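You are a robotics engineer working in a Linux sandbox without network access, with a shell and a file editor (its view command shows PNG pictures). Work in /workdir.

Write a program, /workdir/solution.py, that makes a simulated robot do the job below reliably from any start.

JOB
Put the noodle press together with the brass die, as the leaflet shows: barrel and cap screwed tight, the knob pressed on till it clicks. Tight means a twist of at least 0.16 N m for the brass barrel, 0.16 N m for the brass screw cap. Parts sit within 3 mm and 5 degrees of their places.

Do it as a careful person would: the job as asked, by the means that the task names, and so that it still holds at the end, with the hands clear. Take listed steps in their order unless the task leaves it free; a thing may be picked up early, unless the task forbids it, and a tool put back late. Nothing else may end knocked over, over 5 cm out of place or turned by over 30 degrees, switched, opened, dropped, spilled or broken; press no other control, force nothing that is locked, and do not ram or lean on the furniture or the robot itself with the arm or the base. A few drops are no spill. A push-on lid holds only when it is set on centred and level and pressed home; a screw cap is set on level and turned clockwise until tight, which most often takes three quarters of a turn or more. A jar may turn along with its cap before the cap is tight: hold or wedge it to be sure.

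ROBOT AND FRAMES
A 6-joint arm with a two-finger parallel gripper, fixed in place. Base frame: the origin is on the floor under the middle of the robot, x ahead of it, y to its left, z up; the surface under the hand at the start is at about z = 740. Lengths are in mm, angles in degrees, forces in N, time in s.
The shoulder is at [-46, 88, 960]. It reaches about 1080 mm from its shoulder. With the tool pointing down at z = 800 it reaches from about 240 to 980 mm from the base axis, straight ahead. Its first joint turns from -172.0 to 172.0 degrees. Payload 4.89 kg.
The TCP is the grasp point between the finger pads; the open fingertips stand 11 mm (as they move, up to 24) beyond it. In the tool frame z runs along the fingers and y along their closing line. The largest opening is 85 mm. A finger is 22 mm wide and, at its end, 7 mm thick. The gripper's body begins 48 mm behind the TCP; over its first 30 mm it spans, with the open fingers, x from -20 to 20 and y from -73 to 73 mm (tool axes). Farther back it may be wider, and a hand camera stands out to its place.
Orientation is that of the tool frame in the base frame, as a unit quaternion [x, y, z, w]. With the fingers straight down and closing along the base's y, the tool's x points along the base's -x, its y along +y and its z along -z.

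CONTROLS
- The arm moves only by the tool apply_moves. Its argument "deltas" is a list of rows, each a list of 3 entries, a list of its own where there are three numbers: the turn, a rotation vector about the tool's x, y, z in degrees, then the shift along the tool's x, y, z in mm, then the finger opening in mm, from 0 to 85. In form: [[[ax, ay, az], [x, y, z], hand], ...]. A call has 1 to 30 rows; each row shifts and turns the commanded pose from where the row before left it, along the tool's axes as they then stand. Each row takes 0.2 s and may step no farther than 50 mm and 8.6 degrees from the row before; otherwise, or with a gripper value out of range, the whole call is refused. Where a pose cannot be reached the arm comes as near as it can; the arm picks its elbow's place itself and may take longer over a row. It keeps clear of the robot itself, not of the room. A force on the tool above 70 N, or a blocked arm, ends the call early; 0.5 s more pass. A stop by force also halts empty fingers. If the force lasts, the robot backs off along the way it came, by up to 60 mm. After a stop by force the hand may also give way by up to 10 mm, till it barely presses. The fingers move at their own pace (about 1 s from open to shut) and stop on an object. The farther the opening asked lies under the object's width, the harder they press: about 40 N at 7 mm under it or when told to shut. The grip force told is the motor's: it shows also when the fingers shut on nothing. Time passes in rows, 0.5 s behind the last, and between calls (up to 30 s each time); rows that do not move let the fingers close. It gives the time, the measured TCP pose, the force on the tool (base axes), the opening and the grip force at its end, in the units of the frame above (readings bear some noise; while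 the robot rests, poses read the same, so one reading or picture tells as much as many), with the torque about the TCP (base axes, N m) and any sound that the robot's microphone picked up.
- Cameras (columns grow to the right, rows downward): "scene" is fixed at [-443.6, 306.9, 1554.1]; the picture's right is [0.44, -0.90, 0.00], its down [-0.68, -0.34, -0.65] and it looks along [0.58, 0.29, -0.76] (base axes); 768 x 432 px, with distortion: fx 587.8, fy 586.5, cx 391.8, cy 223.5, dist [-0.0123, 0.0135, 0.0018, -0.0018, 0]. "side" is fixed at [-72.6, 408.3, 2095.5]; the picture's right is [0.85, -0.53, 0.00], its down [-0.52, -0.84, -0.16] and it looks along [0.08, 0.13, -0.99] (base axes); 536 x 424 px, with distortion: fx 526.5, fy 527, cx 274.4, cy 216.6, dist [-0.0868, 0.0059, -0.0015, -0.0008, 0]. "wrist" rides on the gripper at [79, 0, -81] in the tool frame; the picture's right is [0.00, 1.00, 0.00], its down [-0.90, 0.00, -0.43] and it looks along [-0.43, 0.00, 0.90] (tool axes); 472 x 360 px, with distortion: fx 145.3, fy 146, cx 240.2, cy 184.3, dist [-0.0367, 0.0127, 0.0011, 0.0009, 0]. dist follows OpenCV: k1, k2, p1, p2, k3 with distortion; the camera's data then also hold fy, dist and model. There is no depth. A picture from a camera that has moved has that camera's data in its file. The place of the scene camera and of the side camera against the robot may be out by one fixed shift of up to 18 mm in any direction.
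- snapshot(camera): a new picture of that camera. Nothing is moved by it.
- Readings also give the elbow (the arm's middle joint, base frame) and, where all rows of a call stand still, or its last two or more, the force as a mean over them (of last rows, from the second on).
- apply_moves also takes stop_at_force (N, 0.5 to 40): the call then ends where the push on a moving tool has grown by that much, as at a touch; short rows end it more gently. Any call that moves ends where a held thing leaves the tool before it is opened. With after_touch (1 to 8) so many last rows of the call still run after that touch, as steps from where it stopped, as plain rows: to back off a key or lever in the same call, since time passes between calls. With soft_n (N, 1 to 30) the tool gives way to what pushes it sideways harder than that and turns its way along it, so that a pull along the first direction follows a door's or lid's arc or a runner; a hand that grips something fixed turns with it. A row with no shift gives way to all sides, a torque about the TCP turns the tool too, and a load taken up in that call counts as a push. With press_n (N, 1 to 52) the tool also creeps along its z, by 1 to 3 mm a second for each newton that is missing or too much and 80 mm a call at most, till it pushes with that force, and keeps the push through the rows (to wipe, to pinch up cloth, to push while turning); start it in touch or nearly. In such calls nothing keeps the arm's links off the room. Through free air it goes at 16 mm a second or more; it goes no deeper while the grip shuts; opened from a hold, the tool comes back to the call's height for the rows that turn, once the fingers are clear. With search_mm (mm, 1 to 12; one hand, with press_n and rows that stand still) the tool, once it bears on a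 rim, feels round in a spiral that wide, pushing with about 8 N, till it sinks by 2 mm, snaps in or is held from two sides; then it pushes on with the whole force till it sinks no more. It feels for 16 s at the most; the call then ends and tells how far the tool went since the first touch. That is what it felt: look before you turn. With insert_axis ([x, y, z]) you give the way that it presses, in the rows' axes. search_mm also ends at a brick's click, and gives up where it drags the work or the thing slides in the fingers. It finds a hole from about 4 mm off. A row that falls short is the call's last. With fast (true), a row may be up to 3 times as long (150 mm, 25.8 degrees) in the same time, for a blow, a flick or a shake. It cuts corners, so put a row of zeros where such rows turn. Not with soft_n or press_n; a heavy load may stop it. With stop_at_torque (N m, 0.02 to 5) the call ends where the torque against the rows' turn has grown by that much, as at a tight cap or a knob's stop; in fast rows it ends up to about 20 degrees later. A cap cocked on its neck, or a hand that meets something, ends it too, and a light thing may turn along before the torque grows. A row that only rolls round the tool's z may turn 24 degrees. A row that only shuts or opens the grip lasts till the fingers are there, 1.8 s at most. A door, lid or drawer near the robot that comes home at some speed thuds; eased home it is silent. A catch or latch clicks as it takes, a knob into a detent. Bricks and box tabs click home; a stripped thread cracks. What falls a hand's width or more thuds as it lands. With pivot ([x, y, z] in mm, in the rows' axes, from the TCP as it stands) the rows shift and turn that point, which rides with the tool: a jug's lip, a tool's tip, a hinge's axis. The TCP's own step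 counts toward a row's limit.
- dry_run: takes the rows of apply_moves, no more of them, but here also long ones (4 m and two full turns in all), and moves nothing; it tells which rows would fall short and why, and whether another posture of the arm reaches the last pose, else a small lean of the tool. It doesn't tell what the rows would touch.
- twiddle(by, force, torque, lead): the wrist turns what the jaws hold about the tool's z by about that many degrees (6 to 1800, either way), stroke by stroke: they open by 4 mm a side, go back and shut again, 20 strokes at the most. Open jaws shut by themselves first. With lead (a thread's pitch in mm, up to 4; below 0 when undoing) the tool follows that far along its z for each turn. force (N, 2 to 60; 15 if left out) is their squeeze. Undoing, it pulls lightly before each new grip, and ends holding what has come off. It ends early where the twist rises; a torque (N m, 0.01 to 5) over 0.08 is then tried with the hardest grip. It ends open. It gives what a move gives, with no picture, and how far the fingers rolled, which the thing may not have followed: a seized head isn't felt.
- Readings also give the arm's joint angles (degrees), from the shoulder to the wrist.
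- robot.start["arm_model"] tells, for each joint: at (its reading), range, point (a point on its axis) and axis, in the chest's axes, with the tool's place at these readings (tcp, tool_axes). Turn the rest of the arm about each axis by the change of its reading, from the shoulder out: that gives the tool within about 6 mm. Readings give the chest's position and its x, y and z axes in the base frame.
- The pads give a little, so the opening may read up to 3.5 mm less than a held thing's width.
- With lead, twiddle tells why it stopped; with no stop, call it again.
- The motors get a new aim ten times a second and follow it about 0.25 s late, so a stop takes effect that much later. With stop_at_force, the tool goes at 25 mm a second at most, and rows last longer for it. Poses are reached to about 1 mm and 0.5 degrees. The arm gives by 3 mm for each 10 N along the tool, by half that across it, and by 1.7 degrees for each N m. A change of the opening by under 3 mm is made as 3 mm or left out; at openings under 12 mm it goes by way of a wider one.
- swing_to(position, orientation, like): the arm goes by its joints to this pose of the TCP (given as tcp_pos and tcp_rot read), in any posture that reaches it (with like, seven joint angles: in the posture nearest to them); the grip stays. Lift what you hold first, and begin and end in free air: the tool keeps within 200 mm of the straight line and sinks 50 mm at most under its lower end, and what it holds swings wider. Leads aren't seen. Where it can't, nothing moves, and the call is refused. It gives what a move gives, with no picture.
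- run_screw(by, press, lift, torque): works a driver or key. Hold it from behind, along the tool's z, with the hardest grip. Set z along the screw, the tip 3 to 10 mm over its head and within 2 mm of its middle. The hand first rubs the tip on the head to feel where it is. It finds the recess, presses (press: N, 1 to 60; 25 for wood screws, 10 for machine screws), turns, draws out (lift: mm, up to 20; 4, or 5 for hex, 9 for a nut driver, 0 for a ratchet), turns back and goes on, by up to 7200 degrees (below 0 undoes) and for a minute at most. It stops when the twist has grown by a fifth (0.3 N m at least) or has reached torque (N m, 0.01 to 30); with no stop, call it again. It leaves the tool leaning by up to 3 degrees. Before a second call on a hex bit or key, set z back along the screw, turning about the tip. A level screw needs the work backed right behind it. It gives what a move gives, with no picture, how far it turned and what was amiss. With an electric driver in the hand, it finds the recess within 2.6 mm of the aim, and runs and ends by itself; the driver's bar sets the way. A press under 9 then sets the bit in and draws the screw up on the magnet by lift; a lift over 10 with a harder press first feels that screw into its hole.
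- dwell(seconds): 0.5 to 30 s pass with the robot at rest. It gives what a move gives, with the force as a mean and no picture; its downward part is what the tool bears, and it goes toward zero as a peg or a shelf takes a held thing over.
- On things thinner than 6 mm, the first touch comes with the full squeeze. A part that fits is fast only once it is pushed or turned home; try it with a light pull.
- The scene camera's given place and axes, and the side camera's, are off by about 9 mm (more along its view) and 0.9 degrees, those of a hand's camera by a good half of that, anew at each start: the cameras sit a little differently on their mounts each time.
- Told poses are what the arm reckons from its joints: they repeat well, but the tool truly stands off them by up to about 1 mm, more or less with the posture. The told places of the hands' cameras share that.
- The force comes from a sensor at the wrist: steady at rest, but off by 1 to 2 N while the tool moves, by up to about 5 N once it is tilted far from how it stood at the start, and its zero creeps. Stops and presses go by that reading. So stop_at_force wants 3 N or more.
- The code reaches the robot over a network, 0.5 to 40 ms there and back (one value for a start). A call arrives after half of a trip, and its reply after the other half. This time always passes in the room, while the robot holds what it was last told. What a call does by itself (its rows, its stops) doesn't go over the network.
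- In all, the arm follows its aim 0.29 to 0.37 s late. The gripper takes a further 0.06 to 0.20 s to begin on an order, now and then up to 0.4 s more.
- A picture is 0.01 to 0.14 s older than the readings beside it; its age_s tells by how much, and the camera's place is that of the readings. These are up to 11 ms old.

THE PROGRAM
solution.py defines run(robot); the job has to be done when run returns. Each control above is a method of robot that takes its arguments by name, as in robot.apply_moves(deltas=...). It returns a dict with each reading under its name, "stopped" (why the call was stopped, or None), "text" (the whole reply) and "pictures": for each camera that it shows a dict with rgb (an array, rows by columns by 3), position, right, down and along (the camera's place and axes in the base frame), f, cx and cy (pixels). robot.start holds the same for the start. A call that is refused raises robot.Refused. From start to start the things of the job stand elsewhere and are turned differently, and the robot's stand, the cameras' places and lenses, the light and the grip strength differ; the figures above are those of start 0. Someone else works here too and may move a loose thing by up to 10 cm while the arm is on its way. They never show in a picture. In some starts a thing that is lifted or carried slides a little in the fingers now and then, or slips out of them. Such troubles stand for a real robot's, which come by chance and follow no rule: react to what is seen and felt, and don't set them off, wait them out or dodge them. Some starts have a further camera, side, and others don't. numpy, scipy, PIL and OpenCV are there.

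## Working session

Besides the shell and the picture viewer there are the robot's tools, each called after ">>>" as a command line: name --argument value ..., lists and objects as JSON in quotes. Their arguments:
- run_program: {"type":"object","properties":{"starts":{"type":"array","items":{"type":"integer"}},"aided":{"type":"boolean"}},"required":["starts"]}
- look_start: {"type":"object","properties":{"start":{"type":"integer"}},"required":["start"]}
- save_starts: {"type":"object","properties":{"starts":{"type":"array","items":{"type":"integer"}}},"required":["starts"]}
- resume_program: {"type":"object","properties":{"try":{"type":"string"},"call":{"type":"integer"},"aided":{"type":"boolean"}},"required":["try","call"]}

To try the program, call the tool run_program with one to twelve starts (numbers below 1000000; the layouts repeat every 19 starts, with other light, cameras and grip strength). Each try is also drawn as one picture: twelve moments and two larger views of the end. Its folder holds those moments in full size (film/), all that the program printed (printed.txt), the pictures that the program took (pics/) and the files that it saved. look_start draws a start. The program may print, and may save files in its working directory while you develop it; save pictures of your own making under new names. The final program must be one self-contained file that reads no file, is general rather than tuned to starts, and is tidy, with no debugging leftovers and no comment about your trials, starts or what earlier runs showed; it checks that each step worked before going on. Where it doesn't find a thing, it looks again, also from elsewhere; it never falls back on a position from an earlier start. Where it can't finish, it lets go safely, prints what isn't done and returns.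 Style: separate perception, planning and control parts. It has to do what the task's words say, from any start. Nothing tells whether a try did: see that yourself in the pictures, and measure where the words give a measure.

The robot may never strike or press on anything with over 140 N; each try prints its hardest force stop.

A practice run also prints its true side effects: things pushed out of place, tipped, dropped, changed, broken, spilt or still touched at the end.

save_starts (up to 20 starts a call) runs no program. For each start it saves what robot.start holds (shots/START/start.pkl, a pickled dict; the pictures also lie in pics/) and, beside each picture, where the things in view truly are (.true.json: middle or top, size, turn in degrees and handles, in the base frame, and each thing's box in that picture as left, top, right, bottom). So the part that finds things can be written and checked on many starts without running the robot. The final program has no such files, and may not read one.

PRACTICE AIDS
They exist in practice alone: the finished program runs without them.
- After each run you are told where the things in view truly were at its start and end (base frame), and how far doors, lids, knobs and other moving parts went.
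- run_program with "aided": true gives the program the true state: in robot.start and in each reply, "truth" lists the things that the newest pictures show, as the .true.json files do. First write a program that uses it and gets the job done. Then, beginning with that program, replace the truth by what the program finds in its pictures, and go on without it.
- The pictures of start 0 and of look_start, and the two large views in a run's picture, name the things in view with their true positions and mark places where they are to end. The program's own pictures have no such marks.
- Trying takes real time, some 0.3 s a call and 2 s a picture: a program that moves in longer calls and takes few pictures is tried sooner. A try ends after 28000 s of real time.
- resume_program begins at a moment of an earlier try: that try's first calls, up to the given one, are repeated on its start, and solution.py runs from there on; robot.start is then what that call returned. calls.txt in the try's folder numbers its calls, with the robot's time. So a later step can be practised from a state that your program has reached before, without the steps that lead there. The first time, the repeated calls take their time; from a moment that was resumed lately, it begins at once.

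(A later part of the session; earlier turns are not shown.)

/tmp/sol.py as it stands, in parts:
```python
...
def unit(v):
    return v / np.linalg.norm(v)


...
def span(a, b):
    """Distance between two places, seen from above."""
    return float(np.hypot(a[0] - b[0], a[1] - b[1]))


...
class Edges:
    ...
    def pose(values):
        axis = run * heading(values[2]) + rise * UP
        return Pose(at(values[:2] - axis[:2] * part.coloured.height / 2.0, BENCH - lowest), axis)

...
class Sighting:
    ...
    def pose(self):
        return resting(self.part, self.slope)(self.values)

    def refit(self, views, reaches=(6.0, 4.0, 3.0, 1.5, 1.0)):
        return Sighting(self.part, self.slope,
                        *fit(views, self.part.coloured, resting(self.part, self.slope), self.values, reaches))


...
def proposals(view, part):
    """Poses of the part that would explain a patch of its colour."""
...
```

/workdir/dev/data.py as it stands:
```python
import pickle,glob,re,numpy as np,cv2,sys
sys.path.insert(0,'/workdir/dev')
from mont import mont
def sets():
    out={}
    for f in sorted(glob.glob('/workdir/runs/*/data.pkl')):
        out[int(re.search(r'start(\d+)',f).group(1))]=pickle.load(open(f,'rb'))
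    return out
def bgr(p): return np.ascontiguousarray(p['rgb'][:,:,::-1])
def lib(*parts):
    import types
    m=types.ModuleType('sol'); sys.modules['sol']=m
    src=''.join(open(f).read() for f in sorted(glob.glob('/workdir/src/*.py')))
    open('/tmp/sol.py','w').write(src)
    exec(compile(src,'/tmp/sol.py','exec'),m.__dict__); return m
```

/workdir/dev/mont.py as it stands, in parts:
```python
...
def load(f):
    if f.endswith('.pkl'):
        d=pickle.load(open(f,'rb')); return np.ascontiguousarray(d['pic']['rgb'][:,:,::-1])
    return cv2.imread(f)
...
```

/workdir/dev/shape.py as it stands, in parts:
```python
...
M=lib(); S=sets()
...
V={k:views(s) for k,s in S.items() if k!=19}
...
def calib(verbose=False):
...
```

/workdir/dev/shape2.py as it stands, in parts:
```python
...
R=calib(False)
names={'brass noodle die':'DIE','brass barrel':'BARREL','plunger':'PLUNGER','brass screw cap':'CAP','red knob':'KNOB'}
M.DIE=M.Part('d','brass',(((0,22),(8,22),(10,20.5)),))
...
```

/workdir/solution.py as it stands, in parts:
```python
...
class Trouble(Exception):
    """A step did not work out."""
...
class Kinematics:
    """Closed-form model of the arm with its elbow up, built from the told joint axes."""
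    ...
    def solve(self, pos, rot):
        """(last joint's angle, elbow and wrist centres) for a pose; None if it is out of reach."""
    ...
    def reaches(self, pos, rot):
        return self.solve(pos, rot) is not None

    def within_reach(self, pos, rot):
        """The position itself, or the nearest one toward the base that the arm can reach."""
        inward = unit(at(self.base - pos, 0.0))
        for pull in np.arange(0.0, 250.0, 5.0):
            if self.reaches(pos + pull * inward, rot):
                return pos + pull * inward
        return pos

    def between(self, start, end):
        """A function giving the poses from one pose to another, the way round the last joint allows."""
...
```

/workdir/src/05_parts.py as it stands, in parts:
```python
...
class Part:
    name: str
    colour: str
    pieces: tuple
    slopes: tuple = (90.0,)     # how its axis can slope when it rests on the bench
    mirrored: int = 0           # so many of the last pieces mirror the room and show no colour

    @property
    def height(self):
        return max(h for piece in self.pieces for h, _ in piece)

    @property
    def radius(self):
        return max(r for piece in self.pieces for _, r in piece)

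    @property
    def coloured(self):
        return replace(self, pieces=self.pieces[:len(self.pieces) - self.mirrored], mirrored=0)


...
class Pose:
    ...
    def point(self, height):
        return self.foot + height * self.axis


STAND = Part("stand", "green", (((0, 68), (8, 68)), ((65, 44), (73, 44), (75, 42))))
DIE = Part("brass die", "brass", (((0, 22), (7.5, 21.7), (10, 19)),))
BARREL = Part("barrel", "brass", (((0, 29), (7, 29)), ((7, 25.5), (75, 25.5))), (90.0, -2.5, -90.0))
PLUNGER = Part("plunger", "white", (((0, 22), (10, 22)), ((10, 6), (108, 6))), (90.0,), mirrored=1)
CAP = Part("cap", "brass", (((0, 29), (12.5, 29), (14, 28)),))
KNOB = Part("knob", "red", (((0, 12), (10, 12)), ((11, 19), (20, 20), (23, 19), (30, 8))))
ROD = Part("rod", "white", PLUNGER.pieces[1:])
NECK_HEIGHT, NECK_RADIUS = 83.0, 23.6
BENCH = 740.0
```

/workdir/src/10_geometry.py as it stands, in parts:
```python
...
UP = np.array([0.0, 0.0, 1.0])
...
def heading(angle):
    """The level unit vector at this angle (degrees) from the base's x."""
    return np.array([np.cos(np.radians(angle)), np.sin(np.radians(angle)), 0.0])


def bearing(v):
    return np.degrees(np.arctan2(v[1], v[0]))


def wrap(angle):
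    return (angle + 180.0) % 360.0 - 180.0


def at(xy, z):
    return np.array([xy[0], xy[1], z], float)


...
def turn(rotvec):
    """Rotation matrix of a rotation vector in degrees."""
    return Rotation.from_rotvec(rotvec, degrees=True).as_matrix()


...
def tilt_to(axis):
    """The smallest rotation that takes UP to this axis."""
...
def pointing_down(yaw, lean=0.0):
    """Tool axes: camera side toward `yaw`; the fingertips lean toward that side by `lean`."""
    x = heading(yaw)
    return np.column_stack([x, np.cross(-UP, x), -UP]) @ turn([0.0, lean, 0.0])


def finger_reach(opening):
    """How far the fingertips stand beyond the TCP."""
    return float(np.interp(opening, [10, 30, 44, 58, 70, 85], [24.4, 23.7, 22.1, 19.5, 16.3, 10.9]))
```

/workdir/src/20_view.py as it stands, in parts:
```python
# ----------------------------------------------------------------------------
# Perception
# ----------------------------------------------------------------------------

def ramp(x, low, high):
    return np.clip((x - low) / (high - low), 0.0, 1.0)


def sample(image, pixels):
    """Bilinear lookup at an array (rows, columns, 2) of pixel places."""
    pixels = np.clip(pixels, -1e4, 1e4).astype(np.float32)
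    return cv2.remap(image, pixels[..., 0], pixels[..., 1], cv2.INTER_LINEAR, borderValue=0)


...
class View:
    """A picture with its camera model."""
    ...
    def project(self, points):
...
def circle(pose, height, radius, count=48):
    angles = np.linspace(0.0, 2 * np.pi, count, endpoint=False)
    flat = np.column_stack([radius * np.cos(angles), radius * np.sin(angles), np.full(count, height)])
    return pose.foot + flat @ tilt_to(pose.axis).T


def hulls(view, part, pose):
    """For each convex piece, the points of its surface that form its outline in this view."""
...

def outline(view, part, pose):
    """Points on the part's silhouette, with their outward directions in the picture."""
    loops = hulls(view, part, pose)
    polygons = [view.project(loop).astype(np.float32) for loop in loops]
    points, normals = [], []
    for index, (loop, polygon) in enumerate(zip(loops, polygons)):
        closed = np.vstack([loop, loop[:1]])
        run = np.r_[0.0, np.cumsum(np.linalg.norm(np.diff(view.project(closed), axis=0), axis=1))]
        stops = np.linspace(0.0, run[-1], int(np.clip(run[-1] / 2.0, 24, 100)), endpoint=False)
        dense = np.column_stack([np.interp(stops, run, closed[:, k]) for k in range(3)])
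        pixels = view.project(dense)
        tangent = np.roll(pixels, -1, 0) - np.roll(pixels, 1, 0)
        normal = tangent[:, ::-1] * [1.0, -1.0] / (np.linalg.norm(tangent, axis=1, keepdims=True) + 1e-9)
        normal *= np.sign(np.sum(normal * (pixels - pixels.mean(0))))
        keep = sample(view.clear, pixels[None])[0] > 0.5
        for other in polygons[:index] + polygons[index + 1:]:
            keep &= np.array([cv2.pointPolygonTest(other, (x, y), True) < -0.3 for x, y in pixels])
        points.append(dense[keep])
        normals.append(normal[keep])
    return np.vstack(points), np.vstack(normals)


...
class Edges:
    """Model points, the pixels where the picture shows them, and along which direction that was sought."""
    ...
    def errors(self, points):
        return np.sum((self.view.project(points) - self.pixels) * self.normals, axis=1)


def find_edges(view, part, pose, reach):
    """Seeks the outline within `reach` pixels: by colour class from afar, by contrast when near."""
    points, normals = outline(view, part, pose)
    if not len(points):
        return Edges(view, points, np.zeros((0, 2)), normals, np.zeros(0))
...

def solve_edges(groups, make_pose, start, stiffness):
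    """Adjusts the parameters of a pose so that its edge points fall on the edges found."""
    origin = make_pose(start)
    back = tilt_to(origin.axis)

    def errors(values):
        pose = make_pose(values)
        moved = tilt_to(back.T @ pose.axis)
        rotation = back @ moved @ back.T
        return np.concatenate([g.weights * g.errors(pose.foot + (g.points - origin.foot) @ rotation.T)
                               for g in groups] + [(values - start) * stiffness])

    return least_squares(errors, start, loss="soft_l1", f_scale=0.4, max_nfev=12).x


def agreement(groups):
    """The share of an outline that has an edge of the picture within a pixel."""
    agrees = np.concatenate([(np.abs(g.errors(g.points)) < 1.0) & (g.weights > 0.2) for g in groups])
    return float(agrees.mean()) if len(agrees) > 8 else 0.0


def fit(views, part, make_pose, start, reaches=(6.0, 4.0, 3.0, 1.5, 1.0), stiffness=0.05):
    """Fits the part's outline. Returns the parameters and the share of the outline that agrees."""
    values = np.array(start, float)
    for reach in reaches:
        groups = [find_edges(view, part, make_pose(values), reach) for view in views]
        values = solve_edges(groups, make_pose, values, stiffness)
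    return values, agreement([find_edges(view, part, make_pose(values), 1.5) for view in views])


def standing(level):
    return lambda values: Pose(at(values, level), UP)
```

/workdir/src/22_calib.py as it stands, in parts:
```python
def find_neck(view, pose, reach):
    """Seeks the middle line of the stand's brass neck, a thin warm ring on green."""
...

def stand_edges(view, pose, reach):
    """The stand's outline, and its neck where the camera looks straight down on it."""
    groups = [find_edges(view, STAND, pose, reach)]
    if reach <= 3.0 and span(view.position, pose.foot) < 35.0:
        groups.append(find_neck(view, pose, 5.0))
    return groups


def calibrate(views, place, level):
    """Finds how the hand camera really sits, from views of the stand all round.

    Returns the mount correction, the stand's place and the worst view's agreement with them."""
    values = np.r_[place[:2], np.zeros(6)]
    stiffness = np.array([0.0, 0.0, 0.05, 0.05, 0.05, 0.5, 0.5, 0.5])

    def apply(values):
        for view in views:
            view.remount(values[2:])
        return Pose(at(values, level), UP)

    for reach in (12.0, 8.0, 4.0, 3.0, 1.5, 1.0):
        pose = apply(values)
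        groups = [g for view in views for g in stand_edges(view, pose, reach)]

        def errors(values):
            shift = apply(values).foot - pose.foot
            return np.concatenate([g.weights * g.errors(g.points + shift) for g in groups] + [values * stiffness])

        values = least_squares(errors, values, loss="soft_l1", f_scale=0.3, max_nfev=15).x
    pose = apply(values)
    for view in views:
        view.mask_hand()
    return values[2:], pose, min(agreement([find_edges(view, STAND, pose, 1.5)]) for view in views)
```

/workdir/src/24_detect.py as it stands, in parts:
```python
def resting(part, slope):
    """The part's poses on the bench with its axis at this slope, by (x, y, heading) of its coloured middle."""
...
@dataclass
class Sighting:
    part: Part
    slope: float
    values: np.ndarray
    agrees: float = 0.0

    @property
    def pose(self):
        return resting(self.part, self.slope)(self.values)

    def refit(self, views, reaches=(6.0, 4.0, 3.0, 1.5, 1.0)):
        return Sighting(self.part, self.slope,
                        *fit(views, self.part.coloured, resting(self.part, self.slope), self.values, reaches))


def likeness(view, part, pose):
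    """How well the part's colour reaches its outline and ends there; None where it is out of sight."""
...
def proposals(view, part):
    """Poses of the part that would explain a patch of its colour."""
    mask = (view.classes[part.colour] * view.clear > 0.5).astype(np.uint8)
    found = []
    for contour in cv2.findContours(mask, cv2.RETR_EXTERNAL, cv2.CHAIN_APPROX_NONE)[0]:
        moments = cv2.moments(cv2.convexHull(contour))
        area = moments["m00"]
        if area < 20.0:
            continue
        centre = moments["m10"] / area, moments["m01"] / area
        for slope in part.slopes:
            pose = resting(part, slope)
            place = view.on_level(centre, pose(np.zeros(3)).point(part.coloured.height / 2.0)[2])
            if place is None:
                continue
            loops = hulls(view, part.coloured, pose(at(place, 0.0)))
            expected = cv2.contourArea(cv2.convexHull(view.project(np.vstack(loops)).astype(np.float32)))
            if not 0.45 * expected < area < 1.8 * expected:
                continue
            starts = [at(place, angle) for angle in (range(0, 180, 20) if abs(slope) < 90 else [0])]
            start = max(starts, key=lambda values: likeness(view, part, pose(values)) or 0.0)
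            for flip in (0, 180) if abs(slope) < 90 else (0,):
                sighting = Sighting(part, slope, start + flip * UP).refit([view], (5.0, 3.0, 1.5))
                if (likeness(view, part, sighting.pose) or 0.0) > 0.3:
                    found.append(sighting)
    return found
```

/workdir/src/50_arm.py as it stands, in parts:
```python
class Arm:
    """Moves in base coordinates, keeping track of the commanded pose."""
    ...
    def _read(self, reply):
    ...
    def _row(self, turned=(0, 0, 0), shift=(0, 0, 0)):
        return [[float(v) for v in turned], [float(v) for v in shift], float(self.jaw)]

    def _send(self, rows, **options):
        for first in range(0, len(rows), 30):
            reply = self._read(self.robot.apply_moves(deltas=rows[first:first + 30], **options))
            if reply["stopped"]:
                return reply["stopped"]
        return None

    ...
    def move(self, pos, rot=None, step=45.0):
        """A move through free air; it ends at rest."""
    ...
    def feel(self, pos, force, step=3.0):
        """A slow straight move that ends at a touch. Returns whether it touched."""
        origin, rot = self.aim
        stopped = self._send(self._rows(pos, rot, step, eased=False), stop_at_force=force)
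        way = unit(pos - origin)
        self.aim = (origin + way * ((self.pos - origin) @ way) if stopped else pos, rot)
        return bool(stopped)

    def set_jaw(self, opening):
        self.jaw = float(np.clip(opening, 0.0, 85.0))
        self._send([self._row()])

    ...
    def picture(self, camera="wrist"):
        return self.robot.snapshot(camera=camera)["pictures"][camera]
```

```bash
cd /workdir; python3 - <<'E'
s=open('src/05_parts.py').read()
s=s.replace("""((7, 25.5), (75, 25.5))), (90.0, -2.5, -90.0))""","""((7, 24.6), (72.5, 24.8), (74.5, 23.3))),
              (90.0, -3.3, -90.0), rim=(75.0, 23.5))""")
s=s.replace("""show no colour
""","""show no colour
    rim: tuple = None           # height and radius of a thin brass ring that faces up
""")
s=s.replace("(((0, 22), (7.5, 21.7), (10, 19)),)","(((0, 22), (7.5, 21.6), (9.5, 19.5)),)").replace("(((0, 29), (12.5, 29), (14, 28)),)","(((0, 29.3), (11.5, 29.2), (13, 28.2)),)")
s=s.replace("(((0, 22), (10, 22)), ((10, 6), (108, 6)))","(((0, 21.6), (11.5, 22)), ((11.5, 6), (108, 6)))").replace("((11, 19), (20, 20), (23, 19), (30, 8))","((11.5, 19.3), (20, 20), (23, 19.2), (30, 8))")
s=s.replace("NECK_HEIGHT, NECK_RADIUS = 83.0, 23.6","NECK = (83.0, 23.6)")
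open('src/05_parts.py','w').write(s)
s=open('src/22_calib.py').read()
i=s.index('def stand_edges')
s=s[i:].replace("find_neck(view, pose, 5.0)","find_rim(view, pose, NECK)")
open('src/22_calib.py','w').write(s)
s=open('src/20_view.py').read()
s=s.replace("def solve_edges",'''def find_rim(view, pose, rim):
    """Seeks the middle line of a thin brass ring that faces the camera."""
    height, radius = rim
    points = circle(pose, height, radius)
    pixels = view.project(points)
    across = view.project(circle(pose, height, radius + 1.0)) - pixels
    normals = across / np.linalg.norm(across, axis=1, keepdims=True)
    steps = np.arange(-5.0, 5.01, 0.25)
    colour = sample(view.rgb, pixels[:, None] + normals[:, None] * steps[None, :, None])
    warmth = colour[..., 0] - KB * colour[..., 2]
    warmth -= np.maximum(warmth[:, :1], warmth[:, -1:])
    peak = warmth.max(axis=1)
    ridge = np.maximum(warmth - 0.3 * peak[:, None], 0.0) + 1e-6
    offset = ridge @ steps / ridge.sum(axis=1)
    weights = ramp(peak, 8.0, 25.0) * (sample(view.clear, pixels[None])[0] > 0.5)
    return Edges(view, points, pixels + normals * offset[:, None], normals, weights)

KB=0.7
def best_edges(view, part, pose, reach):
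    """The part's rim where the camera looks straight down on it, otherwise its outline."""
    if part.rim and reach <= 3.0 and unit(view.position - pose.point(part.rim[0])) @ pose.axis > 0.98:
        return find_rim(view, pose, part.rim)
    return find_edges(view, part, pose, reach)


def solve_edges''').replace("groups = [find_edges(view, part, make_pose(values), reach) for view in views]","groups = [best_edges(view, part, make_pose(values), reach) for view in views]").replace("agreement([find_edges(view, part, make_pose(values), 1.5) for","agreement([best_edges(view, part, make_pose(values), 1.5) for")
s=s[:s.index("def standing")]
open('src/20_view.py','w').write(s)
E
cat > dev/t1.py <<'E'
from shape import *
for M.KB in (0.0,0.5,1.0):
  R=calib(False)
  print(M.KB,'neck res',np.round([np.sqrt(np.average(g.errors(g.points)**2,weights=g.weights)) for k in R for g in [M.find_rim(V[k][4],R[k][1],M.NECK)]],2))
  for k in (2,22):
    v=V[k][8]; c=np.array(S[k]['D'][8]['truth']['brass barrel']['centre'])
    P=sorted([s.refit([v],(3.,1.5,1.)) for s in M.proposals(v,M.BARREL) if M.span(s.values,c)<25],key=lambda s:-s.agrees)
    g=M.find_rim(v,P[0].pose,M.BARREL.rim); e=g.errors(g.points)
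    print(k,[(p.slope,round(p.agrees,2)) for p in P],np.round(P[0].values[:2]-c[:2],2),e.mean().round(2),e.std().round(2),g.weights.mean().round(2), np.round(P[0].refit(V[k][:6]+V[k][9:10],(1.5,1.)).values[:2]-c[:2],2))
E
cd dev; python3 t1.py
```

```text
0.0 neck res [0.43 0.38 0.49 0.39 0.39 0.44 0.42 0.4  0.32 0.43 0.34]
2 [(90.0, 0.98)] [-0.35 -0.38] -0.1 0.17 0.96 [-0.88 -0.91]
22 [(90.0, 0.65), (-90.0, 0.26)] [0.39 0.2 ] -0.61 1.54 0.6 [ 0.3  -0.55]
0.5 neck res [0.34 0.27 0.37 0.27 0.3  0.29 0.38 0.39 0.28 0.33 0.36]
2 [(90.0, 1.0)] [-0.35 -0.43] -0.06 0.16 1.0 [-0.88 -0.96]
22 [(90.0, 0.85), (-90.0, 0.26)] [0.32 0.15] -0.28 1.08 0.73 [ 0.28 -0.51]
1.0 neck res [0.21 0.13 0.25 0.3  0.34 0.2  0.25 0.26 0.2  0.23 0.27]
2 [(90.0, 1.0)] [-0.32 -0.47] 0.16 0.17 1.0 [-0.85 -1.02]
22 [(90.0, 1.0), (-90.0, 0.24)] [0.12 0.25] 0.33 0.14 0.88 [ 0.18 -0.45]
```

```bash
cd /workdir; sed -i 's/colour\[..., 0\] - KB \* colour\[..., 2\]/colour[..., 0] - colour[..., 2]/; s/^KB=0.7$//' src/20_view.py; ls runs; grep -h -i -m3 -B1 -A3 "twist at the wrist" runs/*/printed.txt | cut -c1-500 | head -20; grep -h -i -m2 -B2 -A2 "heard" runs/*/printed.txt | cut -c1-400 | head -12; cat dev/x3.py | head -40; sed -n 1,200p dev/xlib.py | grep -n "def \|twid"
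```

```text
002_start18
003_start0
004_start2
005_start3
006_start3
007_start3
008_start3
009_start3
010_start11
010_start2
011_start17
011_start19
011_start20
011_start22
011_start23
011_start27
011_start29
011_start31
011_start33
011_start34
   TRUE press stand [823.0, 182.0, 781.0] -2.0 0 [740.0, 823.0]
-- twiddle | t: 133.0 | [823.1, 182.1, 891.6] | F: [-0.8, 0.2, 1.4] | mean force: [-0.78, 0.16, 1.48] | torque: [-0.04, -0.11, -0.02] | o: 64.0 | gf: 0.1 | j: [3.5, 45.1, 0.0, 63.8, 109.1, 89.7, 0.5] | fingers rolled: 511.0 | strokes: 6 | stopped: the twist at the wrist rose to the torque asked for tilt 0.4
   TRUE brass barrel [823.0, 182.0, 856.0] -9.0 0 [818.0, 893.0]
   TRUE press stand [823.0, 182.0, 781.0] -2.0 0 [740.0, 823.0]
-- twiddle | t: 146.3 | [823.1, 182.2, 891.7] | F: [0.1, 0.0, 1.0] | mean force: [0.03, 0.05, 1.05] | torque: [-0.02, 0.03, -0.02] | o: 64.0 | gf: 0.0 | j: [3.5, 45.1, 0.0, 63.8, 109.2, 89.8, 4.6] | fingers rolled: 0.0 | strokes: 2 | stopped: the twist at the wrist rose to the torque asked for tilt 0.4
   TRUE brass barrel [823.0, 182.0, 856.0] -12.0 0 [818.0, 893.0]
   TRUE press stand [823.0, 182.0, 781.0] -3.0 0 [740.0, 823.0]
--
   TRUE plunger [823.0, 182.0, 882.0] -171.0 0 [828.0, 936.0]
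-- twiddle | t: 303.2 | [823.6, 182.5, 911.6] | mean force: [-0.94, -0.61, 0.49] | torque: [0.09, -0.14, -0.02] | o: 72.4 | gf: 0.1 | fingers rolled: 18.0 | strokes: 2 | stopped: the twist at the wrist rose to the torque asked for tilt 0.9
   TRUE brass screw cap [823.0, 182.0, 892.0] -148.0 0 [885.0, 899.0]
   TRUE brass barrel [823.0, 182.0, 856.0] -12.0 0 [818.0, 893.0]
   TRUE press stand [823.0, 182.0, 781.0] -3.0 0 [740.0, 823.0]
-- down | t: 187.4 | [823.7, 181.3, 947.5] | F: [0.8, -1.5, 0.2] | torque: [-0.1, -0.11, -0.03] | o: 58.0 | gf: 51.3 | j: [3.6, 43.0, 0.0, 58.9, 101.8, 90.1, 3.6] | stopped in row 3: the force on the tool changed by as much as was asked; the commanded pose now lies on the row's line, as far along as the tool got tilt 0.2
   TRUE brass screw cap [823.0, 181.0, 931.0] -155.0 0 [924.0, 938.0]
-- twiddle | t: 210.8 | [821.1, 182.5, 947.3] | F: [-0.4, 0.7, 1.3] | mean force: [-0.44, 0.51, 1.17] | torque: [-0.09, -0.03, -0.01] | o: 0.0 | gf: 40.7 | j: [3.7, 42.5, 0.0, 59.9, 102.7, 90.1, -26.3] | heard: thud | fingers rolled: 150.0 | strokes: 2 | stopped: the grip shut on nothing tilt 0.3
   TRUE brass screw cap [767.0, 21.0, 747.0] 82.0 0 [740.0, 754.0]
   TRUE brass barrel [823.0, 182.0, 856.0] -12.0 0 [818.0, 893.0]
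--
   TRUE red knob [824.0, 182.0, 940.0] -40.0 0 [925.0, 955.0]
   TRUE plunger [823.0, 182.0, 882.0] -171.0 0 [828.0, 936.0]
-- press45 | t: 334.4 | [823.1, 182.5, 954.0] | mean force: [-5.55, -0.25, 40.79] | torque: [0.09, -0.2, 0.02] | o: 39.6 | gf: 46.8 | heard: snap tilt 1.1
   TRUE red knob [824.0, 182.0, 939.0] -40.0 0 [924.0, 954.0]
   TRUE plunger [824.0, 182.0, 882.0] -171.0 0 [828.0, 936.0]
def run(robot):
    a=A(robot)
    st=a.T('press stand'); Y=down(180)
    a.go([st[0],st[1],860],Y,still=1); a.snap(name='stand')
    a.z(900)
    c=a.T('brass noodle die')
    a.go([c[0],c[1],900],down(180),hand=62); a.z(790,still=1); a.snap(name='die')
    a.z(745+ext(44),tag='at die'); a.grip(30,tag='grip'); a.z(790,still=1); a.snap(name='dieheld')
    a.z(900); a.go([st[0],st[1],900]); a.z(860,still=1); a.snap(name='dieover'); a.pt('brass noodle die','press stand')
    a.z(835,step=1.1,stop_at_force=5,tag='die down'); a.snap(name='diein'); a.pt('brass noodle die')
    a.grip(56,tag='open'); a.z(860,still=1); a.snap(name='dieleft'); a.pt('brass noodle die')
    a.grip(12); a.z(850); a.z(825,step=1.1,stop_at_force=5,tag='touch die'); a.z(900); a.grip(75)
    c=a.T('brass barrel')
    a.go([c[0],c[1],900]); a.z(850,still=1); a.snap(name='barrel'); a.z(815-25+ext(52),tag='at barrel'); a.grip(35,tag='grip')
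    a.z(915,still=1,tag='lift'); a.snap(name='barrelheld'); a.go([st[0],st[1],915]); a.z(900,still=1); a.snap(name='barrelover'); a.pt('brass barrel')
    a.z(875,step=1.1,stop_at_force=6,tag='barrel down'); a.snap(name='barrelon'); a.pt('brass barrel','press stand')
    a.snap('scene')
    for i in range(3):
        r=a.upd(robot.twiddle(by=540,force=30,torque=0.25,lead=2),'twiddle'); a.sync(); a.hand=r['opening']
        a.snap(name='tw'); a.pt('brass barrel','press stand')
3:def down(yaw):
6:def ext(o): return np.interp(o,[0,10,30,44,58,70,85],[24.3,24.4,23.7,22.1,19.5,16.3,10.9])
8:    def __init__(s,robot):
11:    def sync(s): s.cp,s.cR=s.p.copy(),s.R.copy()
12:    def upd(s,r,tag=None):
21:    def rows(s,p,R,hand,step=50,ang=8.4):
30:    def go(s,p=None,R=None,hand=None,step=50,tag=None,still=0,**k):
42:    def z(s,z,**k): return s.go([s.cp[0],s.cp[1],z],**k)
43:    def raw(s,n=1,tag=None,row=None,**k):
45:    def grip(s,o,tag=None):
48:    def snap(s,cam='wrist',name=None):
53:    def T(s,n): return np.array(s.truth[n]['centre'],float)
54:    def pt(s,*ns):
```

```bash
cd /workdir; cat > src/05_parts.py <<'E'
# ----------------------------------------------------------------------------
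# The parts and the leaflet's steps. Lengths in mm, angles in degrees.
# ----------------------------------------------------------------------------

@dataclass(frozen=True)
class Part:
    """A solid of revolution, as convex pieces of (height, radius)."""
    name: str
    colour: str
    pieces: tuple
    pinch: float = 0.0          # height at which it is gripped
    width: float = 0.0          # its width there
    slopes: tuple = (90.0,)     # how its axis can slope when it rests on the bench
    mirrored: int = 0           # so many of the last pieces mirror the room and show no colour
    rim: tuple = None           # height and radius of a thin brass ring that faces up

    @property
    def height(self):
        return max(h for piece in self.pieces for h, _ in piece)

    @property
    def radius(self):
        return max(r for piece in self.pieces for _, r in piece)

    @property
    def coloured(self):
        return replace(self, pieces=self.pieces[:len(self.pieces) - self.mirrored], mirrored=0)


@dataclass(frozen=True)
class Step:
    """How a part goes onto the stand. Heights are over the bench."""
    part: Part
    clear: float        # the top of what is already there
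    touch: float        # the part's foot where it first bears
    top: float          # its top when it is home
    push: float         # force that ends the descent
    lead: float = 0.0   # pitch, if it is screwed
    press: float = 5.0  # force on its top at the end
    aside: float = 0.0  # how far from the axis the top can be touched


STAND = Part("stand", "green", (((0, 68), (8, 68)), ((65, 44), (73, 44), (75, 42))))
DIE = Part("brass die", "brass", (((0, 22), (7.5, 21.6), (9.5, 19.5)),), 5.0, 43.3)
BARREL = Part("barrel", "brass", (((0, 29), (7, 29)), ((7, 24.6), (72.5, 24.8), (74.5, 23.3))), 52.0, 50.8,
              (90.0, -3.3, -90.0), rim=(75.0, 23.5))
PLUNGER = Part("plunger", "white", (((0, 21.6), (11.5, 22)), ((11.5, 6), (108, 6))), 92.0, 11.6, mirrored=1)
CAP = Part("cap", "brass", (((0, 29.3), (11.5, 29.2), (13, 28.2)),), 7.0, 58.0)
KNOB = Part("knob", "red", (((0, 12), (10, 12)), ((11.5, 19.3), (20, 20), (23, 19.2), (30, 8))), 20.0, 39.6)
NECK = (83.0, 23.6)
BENCH = 740.0

STEPS = (
    Step(DIE, clear=83.0, touch=79.0, top=88.0, push=5.0, press=15.0),
    Step(BARREL, clear=88.0, touch=83.0, top=153.0, push=6.0, lead=1.7, aside=24.0),
    Step(PLUNGER, clear=153.0, touch=88.0, top=196.0, push=12.0, press=15.0),
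    Step(CAP, clear=196.0, touch=150.0, top=159.0, push=6.0, lead=1.7, aside=24.0),
    Step(KNOB, clear=196.0, touch=185.0, top=214.0, push=6.0, press=52.0),
)


E
python3 - <<'E'
s=open('/workdir/src/10_geometry.py').read()
s=s.replace('''def finger_reach''','''@dataclass(frozen=True)
class Pose:
    """Where a part is: the middle of its foot, and its axis from foot to top."""
    foot: np.ndarray
    axis: np.ndarray

    def point(self, height):
        return self.foot + height * self.axis

    def in_frame(self, pos, rot):
        return Pose(rot.T @ (self.foot - pos), rot.T @ self.axis)

    def from_frame(self, pos, rot):
        return Pose(pos + rot @ self.foot, rot @ self.axis)


def finger_reach''')
open('/workdir/src/10_geometry.py','w').write(s)
s=open('/workdir/src/24_detect.py').read()
s=s.replace('''    agrees: float = 0.0

    @property
    def pose(self):
        return resting(self.part, self.slope)(self.values)

    def refit(self, views, reaches=(6.0, 4.0, 3.0, 1.5, 1.0)):
        return Sighting(self.part, self.slope,
                        *fit(views, self.part.coloured, resting(self.part, self.slope), self.values, reaches))
''','''    belief: float = 0.3
    agrees: float = 0.0

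    @property
    def pose(self):
        return resting(self.part, self.slope)(self.values)

    def refit(self, view, reaches=(6.0, 4.0, 3.0, 1.5, 1.0)):
        values, agrees = fit(view, self.part.coloured, resting(self.part, self.slope), self.values, reaches)
        return replace(self, values=values, agrees=agrees)

    def weigh(self, view):
        """Moves the belief toward what this view shows; the nearer the view, the more."""
        shown = likeness(view, self.part, self.pose)
        if shown is not None:
            nearness = 200.0 / np.linalg.norm(view.position - self.pose.foot)
            self.belief += np.clip(nearness ** 1.5, 0.15, 0.7) * (shown - self.belief)

    def repeats(self, other):
        return (self.part, self.slope) == (other.part, other.slope) and span(self.values, other.values) < 8.0 \\
            and self.pose.axis @ other.pose.axis > 0.9
''').replace('class Sighting:\n','class Sighting:\n    """A part resting on the bench, as some picture suggests."""\n').replace("refit([view],","refit(view,")
s+='''def fit_held(view, part, hold, pos, rot):
    """Where the picture shows the held part in the tool frame, and how well its outline agrees."""
    def in_hand(values):
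        axis = turn([0.0, values[2], 0.0]) @ hold.axis
        return Pose(hold.point(part.pinch) + [values[0], 0.0, values[1]] - part.pinch * axis, axis)

    values, agrees = fit(view, part.coloured, lambda values: in_hand(values).from_frame(pos, rot), np.zeros(3))
    return values, agrees


'''
open('/workdir/src/24_detect.py','w').write(s)
s=open('/workdir/src/20_view.py').read()
i=s.index("def solve_edges")
s=s[:i]+'''def solve_edges(edges, make_pose, start):
    """Adjusts the parameters of a pose so that its edge points fall on the edges found."""
    origin = make_pose(start)
    back = tilt_to(origin.axis)

    def errors(values):
        pose = make_pose(values)
        rotation = back @ tilt_to(back.T @ pose.axis) @ back.T
        points = pose.foot + (edges.points - origin.foot) @ rotation.T
        return np.r_[edges.weights * edges.errors(points), 0.05 * (values - start)]

    return least_squares(errors, start, loss="soft_l1", f_scale=0.4, max_nfev=12).x


def fit(view, part, make_pose, start, reaches=(6.0, 4.0, 3.0, 1.5, 1.0)):
    """Fits the part to the picture. Returns the pose's parameters and the share of the edges that agree."""
    values = np.array(start, float)
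    for reach in reaches:
        values = solve_edges(best_edges(view, part, make_pose(values), reach), make_pose, values)
    return values, best_edges(view, part, make_pose(values), 1.5).agreement()


'''
s=s.replace('''        return np.sum((self.view.project(points) - self.pixels) * self.normals, axis=1)
''','''        return np.sum((self.view.project(points) - self.pixels) * self.normals, axis=1)

    def agreement(self):
        """The share of the points that have an edge of the picture within a pixel."""
        agrees = (np.abs(self.errors(self.points)) < 1.0) & (self.weights > 0.2)
        return float(agrees.mean()) if len(agrees) > 8 else 0.0
''')
s=s.replace('''def outline(''','''def cover(view, part, pose):
    """Mask of the pixels that the part takes up, with a small border."""
    mask = np.zeros(view.clear.shape, np.uint8)
    for loop in hulls(view, part, pose):
        cv2.fillPoly(mask, [np.round(view.project(loop)).astype(np.int32)], 1)
    return cv2.dilate(mask, np.ones((7, 7), np.uint8)) > 0


def outline(''')
open('/workdir/src/20_view.py','w').write(s)
s=open('/workdir/src/22_calib.py').read()
s=s.replace("agreement([find_edges(view, STAND, pose, 1.5)])","find_edges(view, STAND, pose, 1.5).agreement()").replace("def calibrate(views, place, level)","def calibrate(views, place)").replace("at(values, level)","at(values, BENCH)")
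open('/workdir/src/22_calib.py','w').write(s)
E
cat > src/26_scene.py <<'E'
class Scene:
    """What the hand camera has shown: where the loose parts are, and where the bench is bare."""

    CELL, CELLS = 4.0, 340

    def __init__(self, stand):
        self.stand = stand
        self.loose = [STAND] + [step.part for step in STEPS]
        self.mounted = []
        self.sightings, self.recent = [], []
        self.corner = stand.foot[:2] - self.CELL * self.CELLS / 2.0
        x, y = self.corner[:, None, None] + self.CELL * np.indices((self.CELLS, self.CELLS))
        self.grid = np.dstack([x, y, np.full(x.shape, BENCH)])
        self.bare, self.steepness = np.zeros(x.shape, bool), np.full(x.shape, 0.3)

    def track(self, view):
        """Weighs the sightings so far against a new view, and adds what it suggests."""
        self.recent = self.recent[-5:] + [view]
        for sighting in self.sightings:
            sighting.weigh(view)
        for part in self.loose:
            for sighting in proposals(view, part):
                for earlier in self.recent:
                    sighting.weigh(earlier)
                self.sightings.append(sighting)
        kept = []
        for sighting in sorted(self.sightings, key=lambda s: -s.belief):
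            if sighting.belief > 0.15 and not any(sighting.repeats(other) for other in kept):
                kept.append(sighting)
        self.sightings = kept
        stand = self.best().get(STAND)
        if stand and stand.belief > 0.4 and span(stand.values, self.stand.foot) > 6.0:
            self.stand = stand.pose

    def best(self):
        """The likeliest sighting of each loose part, no two in one place."""
        chosen = {}
        for sighting in self.sightings:
            if sighting.part not in chosen and all(
                    span(sighting.values, other.values) > 0.7 * (sighting.part.radius + other.part.radius)
                    for other in chosen.values()):
                chosen[sighting.part] = sighting
        return chosen

    def solids(self):
        """The parts whose places are known, as (part, pose)."""
        known = [(part, s.pose) for part, s in self.best().items() if part is not STAND and s.belief > 0.35]
        known += [(step.part, Pose(self.stand.point(step.top - step.part.height), UP)) for step in self.mounted]
        return known + [(STAND, self.stand)]

    def chart(self, view):
        """Notes where the view shows wood or known parts, unless a steeper view has shown the place."""
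        bare = view.classes["wood"] > 0.5
        for part, pose in self.solids():
            bare |= cover(view, part, pose)
        pixels, sight = view.project(self.grid), view.position - self.grid
        steepness = sight[..., 2] / np.linalg.norm(sight, axis=2)
        shown = (sample(view.clear, pixels) > 0.9) & (steepness > np.maximum(self.steepness - 0.05, 0.3))
        self.bare[shown] = sample(bare.astype(np.float32), pixels)[shown] > 0.5
        self.steepness[shown] = steepness[shown]

    def remove(self, sighting):
        """The part has been picked up from there."""
        self.loose.remove(sighting.part)
        self.sightings = [s for s in self.sightings
                          if s.part is not sighting.part and span(s.values, sighting.values) > sighting.part.radius]

    def restore(self, part, sighting=None):
        """The part is loose again; the sighting tells where, if that is known."""
        self.loose.append(part)
        self.recent = []
        if sighting:
            self.sightings.insert(0, sighting)


E
cat > src/28_hand.py <<'E'
# ----------------------------------------------------------------------------
# Planning
# ----------------------------------------------------------------------------

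CAMERA_OUT = 79.0


def hand_spheres(opening):
    """The hand as spheres (x, y, z, radius) in the tool frame."""
    half, tip = opening / 2.0, finger_reach(opening)
    finger = [(x, half + 3.5, tip - back, 4.5) for x in (-7.5, 0.0, 7.5) for back in (4.0, 10.0)]
    finger += [(x, half + side, tip - back, radius) for x in (-6.0, 6.0) for side, back, radius in
               ((5.0, 18.0, 6.5), (6.5, 27.0, 7.5), (8.0, 36.0, 9.0), (20.0, 46.0, 12.0))]
    finger += [(x, y, z, radius) for x in (-8.0, 8.0) for y, z, radius in
               ((half + 3.0, tip - 48.0, 12.0), (half / 2 + 8.0, tip - 62.0, 13.0),
                (max(half + 20.0, 48.0), -50.0, 13.0), (max(half + 16.0, 50.0), -70.0, 15.0))]
    finger += [(0.0, 18.0, -68.0, 21.0), (0.0, 38.0, -75.0, 20.0)]
    body = [(0, 0, -70, 22), (0, 0, -110, 42), (0, 0, -150, 42), (0, 0, -195, 42), (-47, 0, -102, 29),
            (84, 0, -92, 23), (56, 0, -108, 13)]
    return np.array(finger + [(x, -y, z, r) for x, y, z, r in finger] + body, float)


def part_spheres(part, pose):
    spheres = []
    for piece in part.pieces:
        heights, radius = [h for h, _ in piece], max(r for _, r in piece)
        inset = min(radius / 2.0, np.ptp(heights) / 2.0)
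        for height in np.linspace(min(heights) + inset, max(heights) - inset, int(np.ptp(heights) / radius) + 1):
            spheres.append(np.r_[pose.point(height), radius + 1.0])
    return np.array(spheres)


def placed(spheres, pos, rot):
    return np.column_stack([pos + spheres[:, :3] @ rot.T, spheres[:, 3]])


class Room:
    """Free space over the bench. Known parts are solids; whatever else hides the wood may be tall."""

    EDGE, RISE, TALLEST = 55.0, 2.0, 275.0

    def __init__(self, scene, without=None):
        hidden = ndimage.binary_opening(~scene.bare, np.ones((2, 2)))
        self.outside = scene.CELL * (ndimage.distance_transform_edt(~hidden)
                                     - ndimage.distance_transform_edt(hidden) - np.where(hidden, -0.5, 0.5))
        self.corner, self.cell = scene.corner, scene.CELL
        self.solids = [(part, pose) for part, pose in scene.solids() if part is not without]
        self.solids.append((Part("neck", "brass", (((0, 44), (70, 44)), ((70, 26), (NECK[0], 26)))), scene.stand))
        self.cylinders = np.array([
            np.r_[pose.foot, pose.axis, piece[0][0], piece[-1][0], max(r for _, r in piece)]
            for part, pose in self.solids for piece in part.pieces])

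    def clearance(self, spheres):
        """The smallest gap between these spheres and anything that stands on the bench."""
        cells = (spheres[:, :2] - self.corner).T / self.cell
        aside, height = ndimage.map_coordinates(self.outside, cells, order=1, mode="nearest"), spheres[:, 2] - BENCH
        slanted = (self.RISE * aside + height - self.EDGE) / np.hypot(self.RISE, 1.0)
        unknown = np.max([aside, slanted, height - self.TALLEST], axis=0)
        foot, axis, (low, high, radius) = self.cylinders[:, :3], self.cylinders[:, 3:6], self.cylinders[:, 6:].T
        offset = spheres[:, None, :3] - foot
        along = np.sum(offset * axis, axis=2)
        out = np.linalg.norm(offset - along[..., None] * axis, axis=2) - radius
        beyond = np.maximum(low - along, along - high)
        known = np.hypot(np.maximum(out, 0), np.maximum(beyond, 0)) + np.minimum(np.maximum(out, beyond), 0)
        return float(np.min(np.minimum(unknown, known.min(axis=1)) - spheres[:, 3]))


E
cat > src/40_plan.py <<'E'
@dataclass
class Hold:
    """A part in the hand, with its pose in the tool frame."""
    part: Part
    pose: Pose

    @property
    def pitch(self):
        """Angle between the part and a part that hangs upright in line with the tool."""
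        return np.degrees(np.arctan2(self.pose.axis[0], -self.pose.axis[2]))

    def tool_at(self, foot, rot):
        return foot - rot @ self.pose.foot


def jaw_for(part):
    return float(np.clip(part.width + 18.0, 44.0, 85.0))


def grasp_pose(part, pose, yaw, lean):
    """The tool pose that pinches the part across its axis, with the fingertips clear of the bench."""
    rot = pointing_down(yaw, lean)
    tips = pose.point(part.pinch) + 12.0 * rot[:, 2]
    if lean and part.height < 20.0:
        tips = tips + 6.0 * np.sign(rot[2, 0]) * rot[:, 0]
    short = BENCH + (3.0 if lean else 4.0) - (tips[2] - 11.0 * abs(rot[2, 0]))
    return tips + (min(short / rot[2, 2], 0.0) - finger_reach(part.width)) * rot[:, 2], rot


class Planner:
    """Chooses poses and routes that the arm can reach and that keep clear of the room."""

    AMPLE, STEEPEST = 22.0, 62.0

    def __init__(self, kin, room, opening, hold=None):
        self.kin, self.room, self.hold = kin, room, hold
        self.hand = hand_spheres(opening)
        self.load = part_spheres(hold.part, hold.pose) if hold else np.zeros((0, 4))

    def margin(self, pos, rot):
        """The gap round the hand, its load and the wrist, up to an ample one; -inf if out of reach."""
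        solution = self.kin.solve(pos, rot)
        if solution is None:
            return -np.inf
        links = np.column_stack([solution[1][1:], np.full(3, 55.0)])
        hand = placed(self.hand, pos, rot)
        body = np.vstack([hand[self.hand[:, 2] < -45.0], links])
        over_bench = np.min(body[:, 2] - body[:, 3]) - BENCH
        return min(self.room.clearance(np.vstack([hand, links, placed(self.load, pos, rot)])), over_bench, self.AMPLE)

    def sweep(self, start, end):
        """The smallest margin on the way between two poses."""
        pose, length, turned = self.kin.between(start, end)
        poses = [pose(f) for f in np.linspace(0.0, 1.0, int(max(length / 20.0, turned / 10.0)) + 2)]
        margin = min(self.margin(*p) for p in poses)
        if margin > -np.inf and np.abs(np.diff([self.kin.solve(*p)[0] for p in poses])).max() > 90.0:
            return -np.inf
        return margin

    def route(self, start, end):
        """Waypoints up, across and down, as low as is clear."""
        enough = min(self.margin(*start), self.margin(*end), 15.0) - 3.0
        best = -np.inf, None
        for z in np.arange(max(start[0][2], end[0][2]), BENCH + 420.0, 20.0):
            rise, fall = ((self.kin.within_reach(at(pos, z), rot), rot) for pos, rot in (start, end))
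            margin = self.sweep(rise, fall)
            if margin > best[0] + 2.0:
                best = margin, [rise, fall, end]
            if margin >= max(enough, 5.0):
                break
        if best[1] is None:
            raise Trouble("there is no route")
        return best[1]

    def look_pose(self, point, z, yaw_now, then_over=False):
        """A pose with the camera straight over the point, or as nearly as can be."""
        options = []
        for spin in range(-150, 151, 15):
            yaw = self.kin.yaw(point, spin)
            rot = pointing_down(yaw)
            for height in (z, z + 50.0, z + 100.0):
                ideal = at(point, height) - CAMERA_OUT * rot[:, 0]
                pos = self.kin.within_reach(ideal, rot)
                margin = self.margin(pos, rot)
                if then_over:
                    margin = min(margin, self.margin(at(point, height), rot) + 10.0)
                cost = 0.5 * span(pos, ideal) + 0.15 * (height - z) + 0.02 * abs(wrap(yaw - yaw_now)) + 0.03 * abs(spin)
                options.append((margin - cost, pos, rot))
                if margin >= self.AMPLE:
                    break
        score, pos, rot = max(options, key=lambda option: option[0])
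        if score == -np.inf:
            raise Trouble("the place is out of reach")
        return pos, rot

    def grasps(self, sighting, turning):
        """(margin, lean, pos, rot) of the ways to take a part; `turning` ones can turn it a quarter toward upright."""
        part, pose, tip = sighting.part, sighting.pose, 90.0 - sighting.slope
        if abs(sighting.slope) == 90.0:
            yaws = [(self.kin.yaw(pose.foot, spin), tip) for spin in range(-165, 166, 10)]
        else:
            yaws = [(sighting.values[2], tip), (sighting.values[2] + 180.0, -tip)]
        for yaw, signed_tip in yaws:
            leans = -np.sign(signed_tip) * np.array([32.0, 39.0, 46.0, 53.0]) if turning else (0, -8, 8, -14, 14, -20, 20)
            for lean in leans:
                pos, rot = grasp_pose(part, pose, yaw, lean)
                if self.kin.reaches(pos + self.rise(part, pose, pos) * UP, rot):
                    yield self.margin(pos, rot), lean, pos, rot

    def rise(self, part, pose, pos):
        """How far above a grasp the fingertips clear the part."""
        top = max(pose.point(h)[2] + r * np.hypot(*pose.axis[:2]) for piece in part.pieces for h, r in piece)
        return top + 36.0 - pos[2]

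    def grasp(self, sighting, yaw_now, must_turn=False):
        """The best tool pose to take a part from; one that can turn it toward upright, where that is needed."""
        def score(option, best_lean, strictness):
            margin, lean, _, rot = option
            return margin - strictness * abs(abs(lean) - best_lean) - 0.02 * abs(wrap(bearing(rot[:, 0]) - yaw_now))

        best = max(self.grasps(sighting, False), key=lambda option: score(option, 0.0, 3.0), default=None)
        if sighting.slope != 90.0:
            turning = max(self.grasps(sighting, True), key=lambda option: score(option, 46.0, 0.2), default=None)
            if turning and (turning[0] > 8.0 or must_turn and turning[0] > -10.0):
                best = turning
        if best is None or best[0] == -np.inf:
            raise Trouble(f"the {sighting.part.name} is out of reach")
        return best[2:]

    def set_downs(self, near, stand):
        """(pos, rot, sighting) of good ways to put the held part on a free spot, the best first."""
        part, pitch = self.hold.part, self.hold.pitch
        for slope in sorted(part.slopes, reverse=True):
            tips = [tip for tip in {90.0 - slope, slope - 90.0} if abs(wrap(pitch - tip)) <= self.STEEPEST]
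            options = []
            for spot in self.free_spots(near, stand) if tips else ():
                for spin in range(-150, 151, 20):
                    yaw = self.kin.yaw(spot, spin)
                    rot = pointing_down(yaw, wrap(pitch - tips[0]))
                    sighting = Sighting(part, slope, at(spot, yaw + (0.0 if tips[0] > 0 else 180.0)), belief=0.7)
                    pos = self.hold.tool_at(sighting.pose.foot, rot)
                    margin = min(self.margin(pos, rot), self.margin(pos + 60.0 * UP, rot))
                    if slope != 90.0 and margin > 0.0:
                        then = Planner(self.kin, self.room, jaw_for(part)).grasps(sighting, True)
                        margin = min(margin, max((option[0] for option in then), default=-np.inf))
                    if margin > -10.0:
                        options.append((margin - 0.03 * span(spot, near) - 0.02 * abs(spin), pos, rot, sighting))
            for option in sorted(options, key=lambda option: -option[0])[:20]:
                yield option[1:]

    def free_spots(self, near, stand):
        """Places with bare bench all round, well within reach, spread out from a point."""
        spots = [at(near, BENCH) + [x, y, 0.0] for x in range(-400, 401, 40) for y in range(-400, 401, 40)]
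        spots = [spot for spot in spots if span(spot, stand.foot) < 380.0 and 400.0 < span(spot, self.kin.base) < 830.0
                 and self.room.clearance(np.array([[*spot[:2], BENCH + 20.0, 65.0]])) > 0.0]
        return sorted(spots, key=lambda spot: span(spot, near))[:40]


E
python3 - <<'E'
s=open('/workdir/src/50_arm.py').read()
s='''# ----------------------------------------------------------------------------
# Control
# ----------------------------------------------------------------------------

'''+s
s=s.replace('''    def set_jaw(''','''    def press(self, force, search=None):
        """Pushes along the tool with this force; with `search`, it first feels round for the way in."""
        options = {"search_mm": search} if search else {}
        self._send([self._row()] * 10, press_n=force, **options)
        self.aim = (self.pos, self.aim[1])

    def twiddle(self, by, torque, lead):
        """Turns the held part stroke by stroke. Returns how far it went and whether the twist ended it."""
        reply = self._read(self.robot.twiddle(by=by, force=30, torque=torque, lead=lead))
        self.aim, self.jaw = (self.pos, self.rot), min(85.0, self.opening)
        return abs(reply.get("fingers rolled", 0.0)), "twist" in (reply["stopped"] or "")

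    def set_jaw(''')
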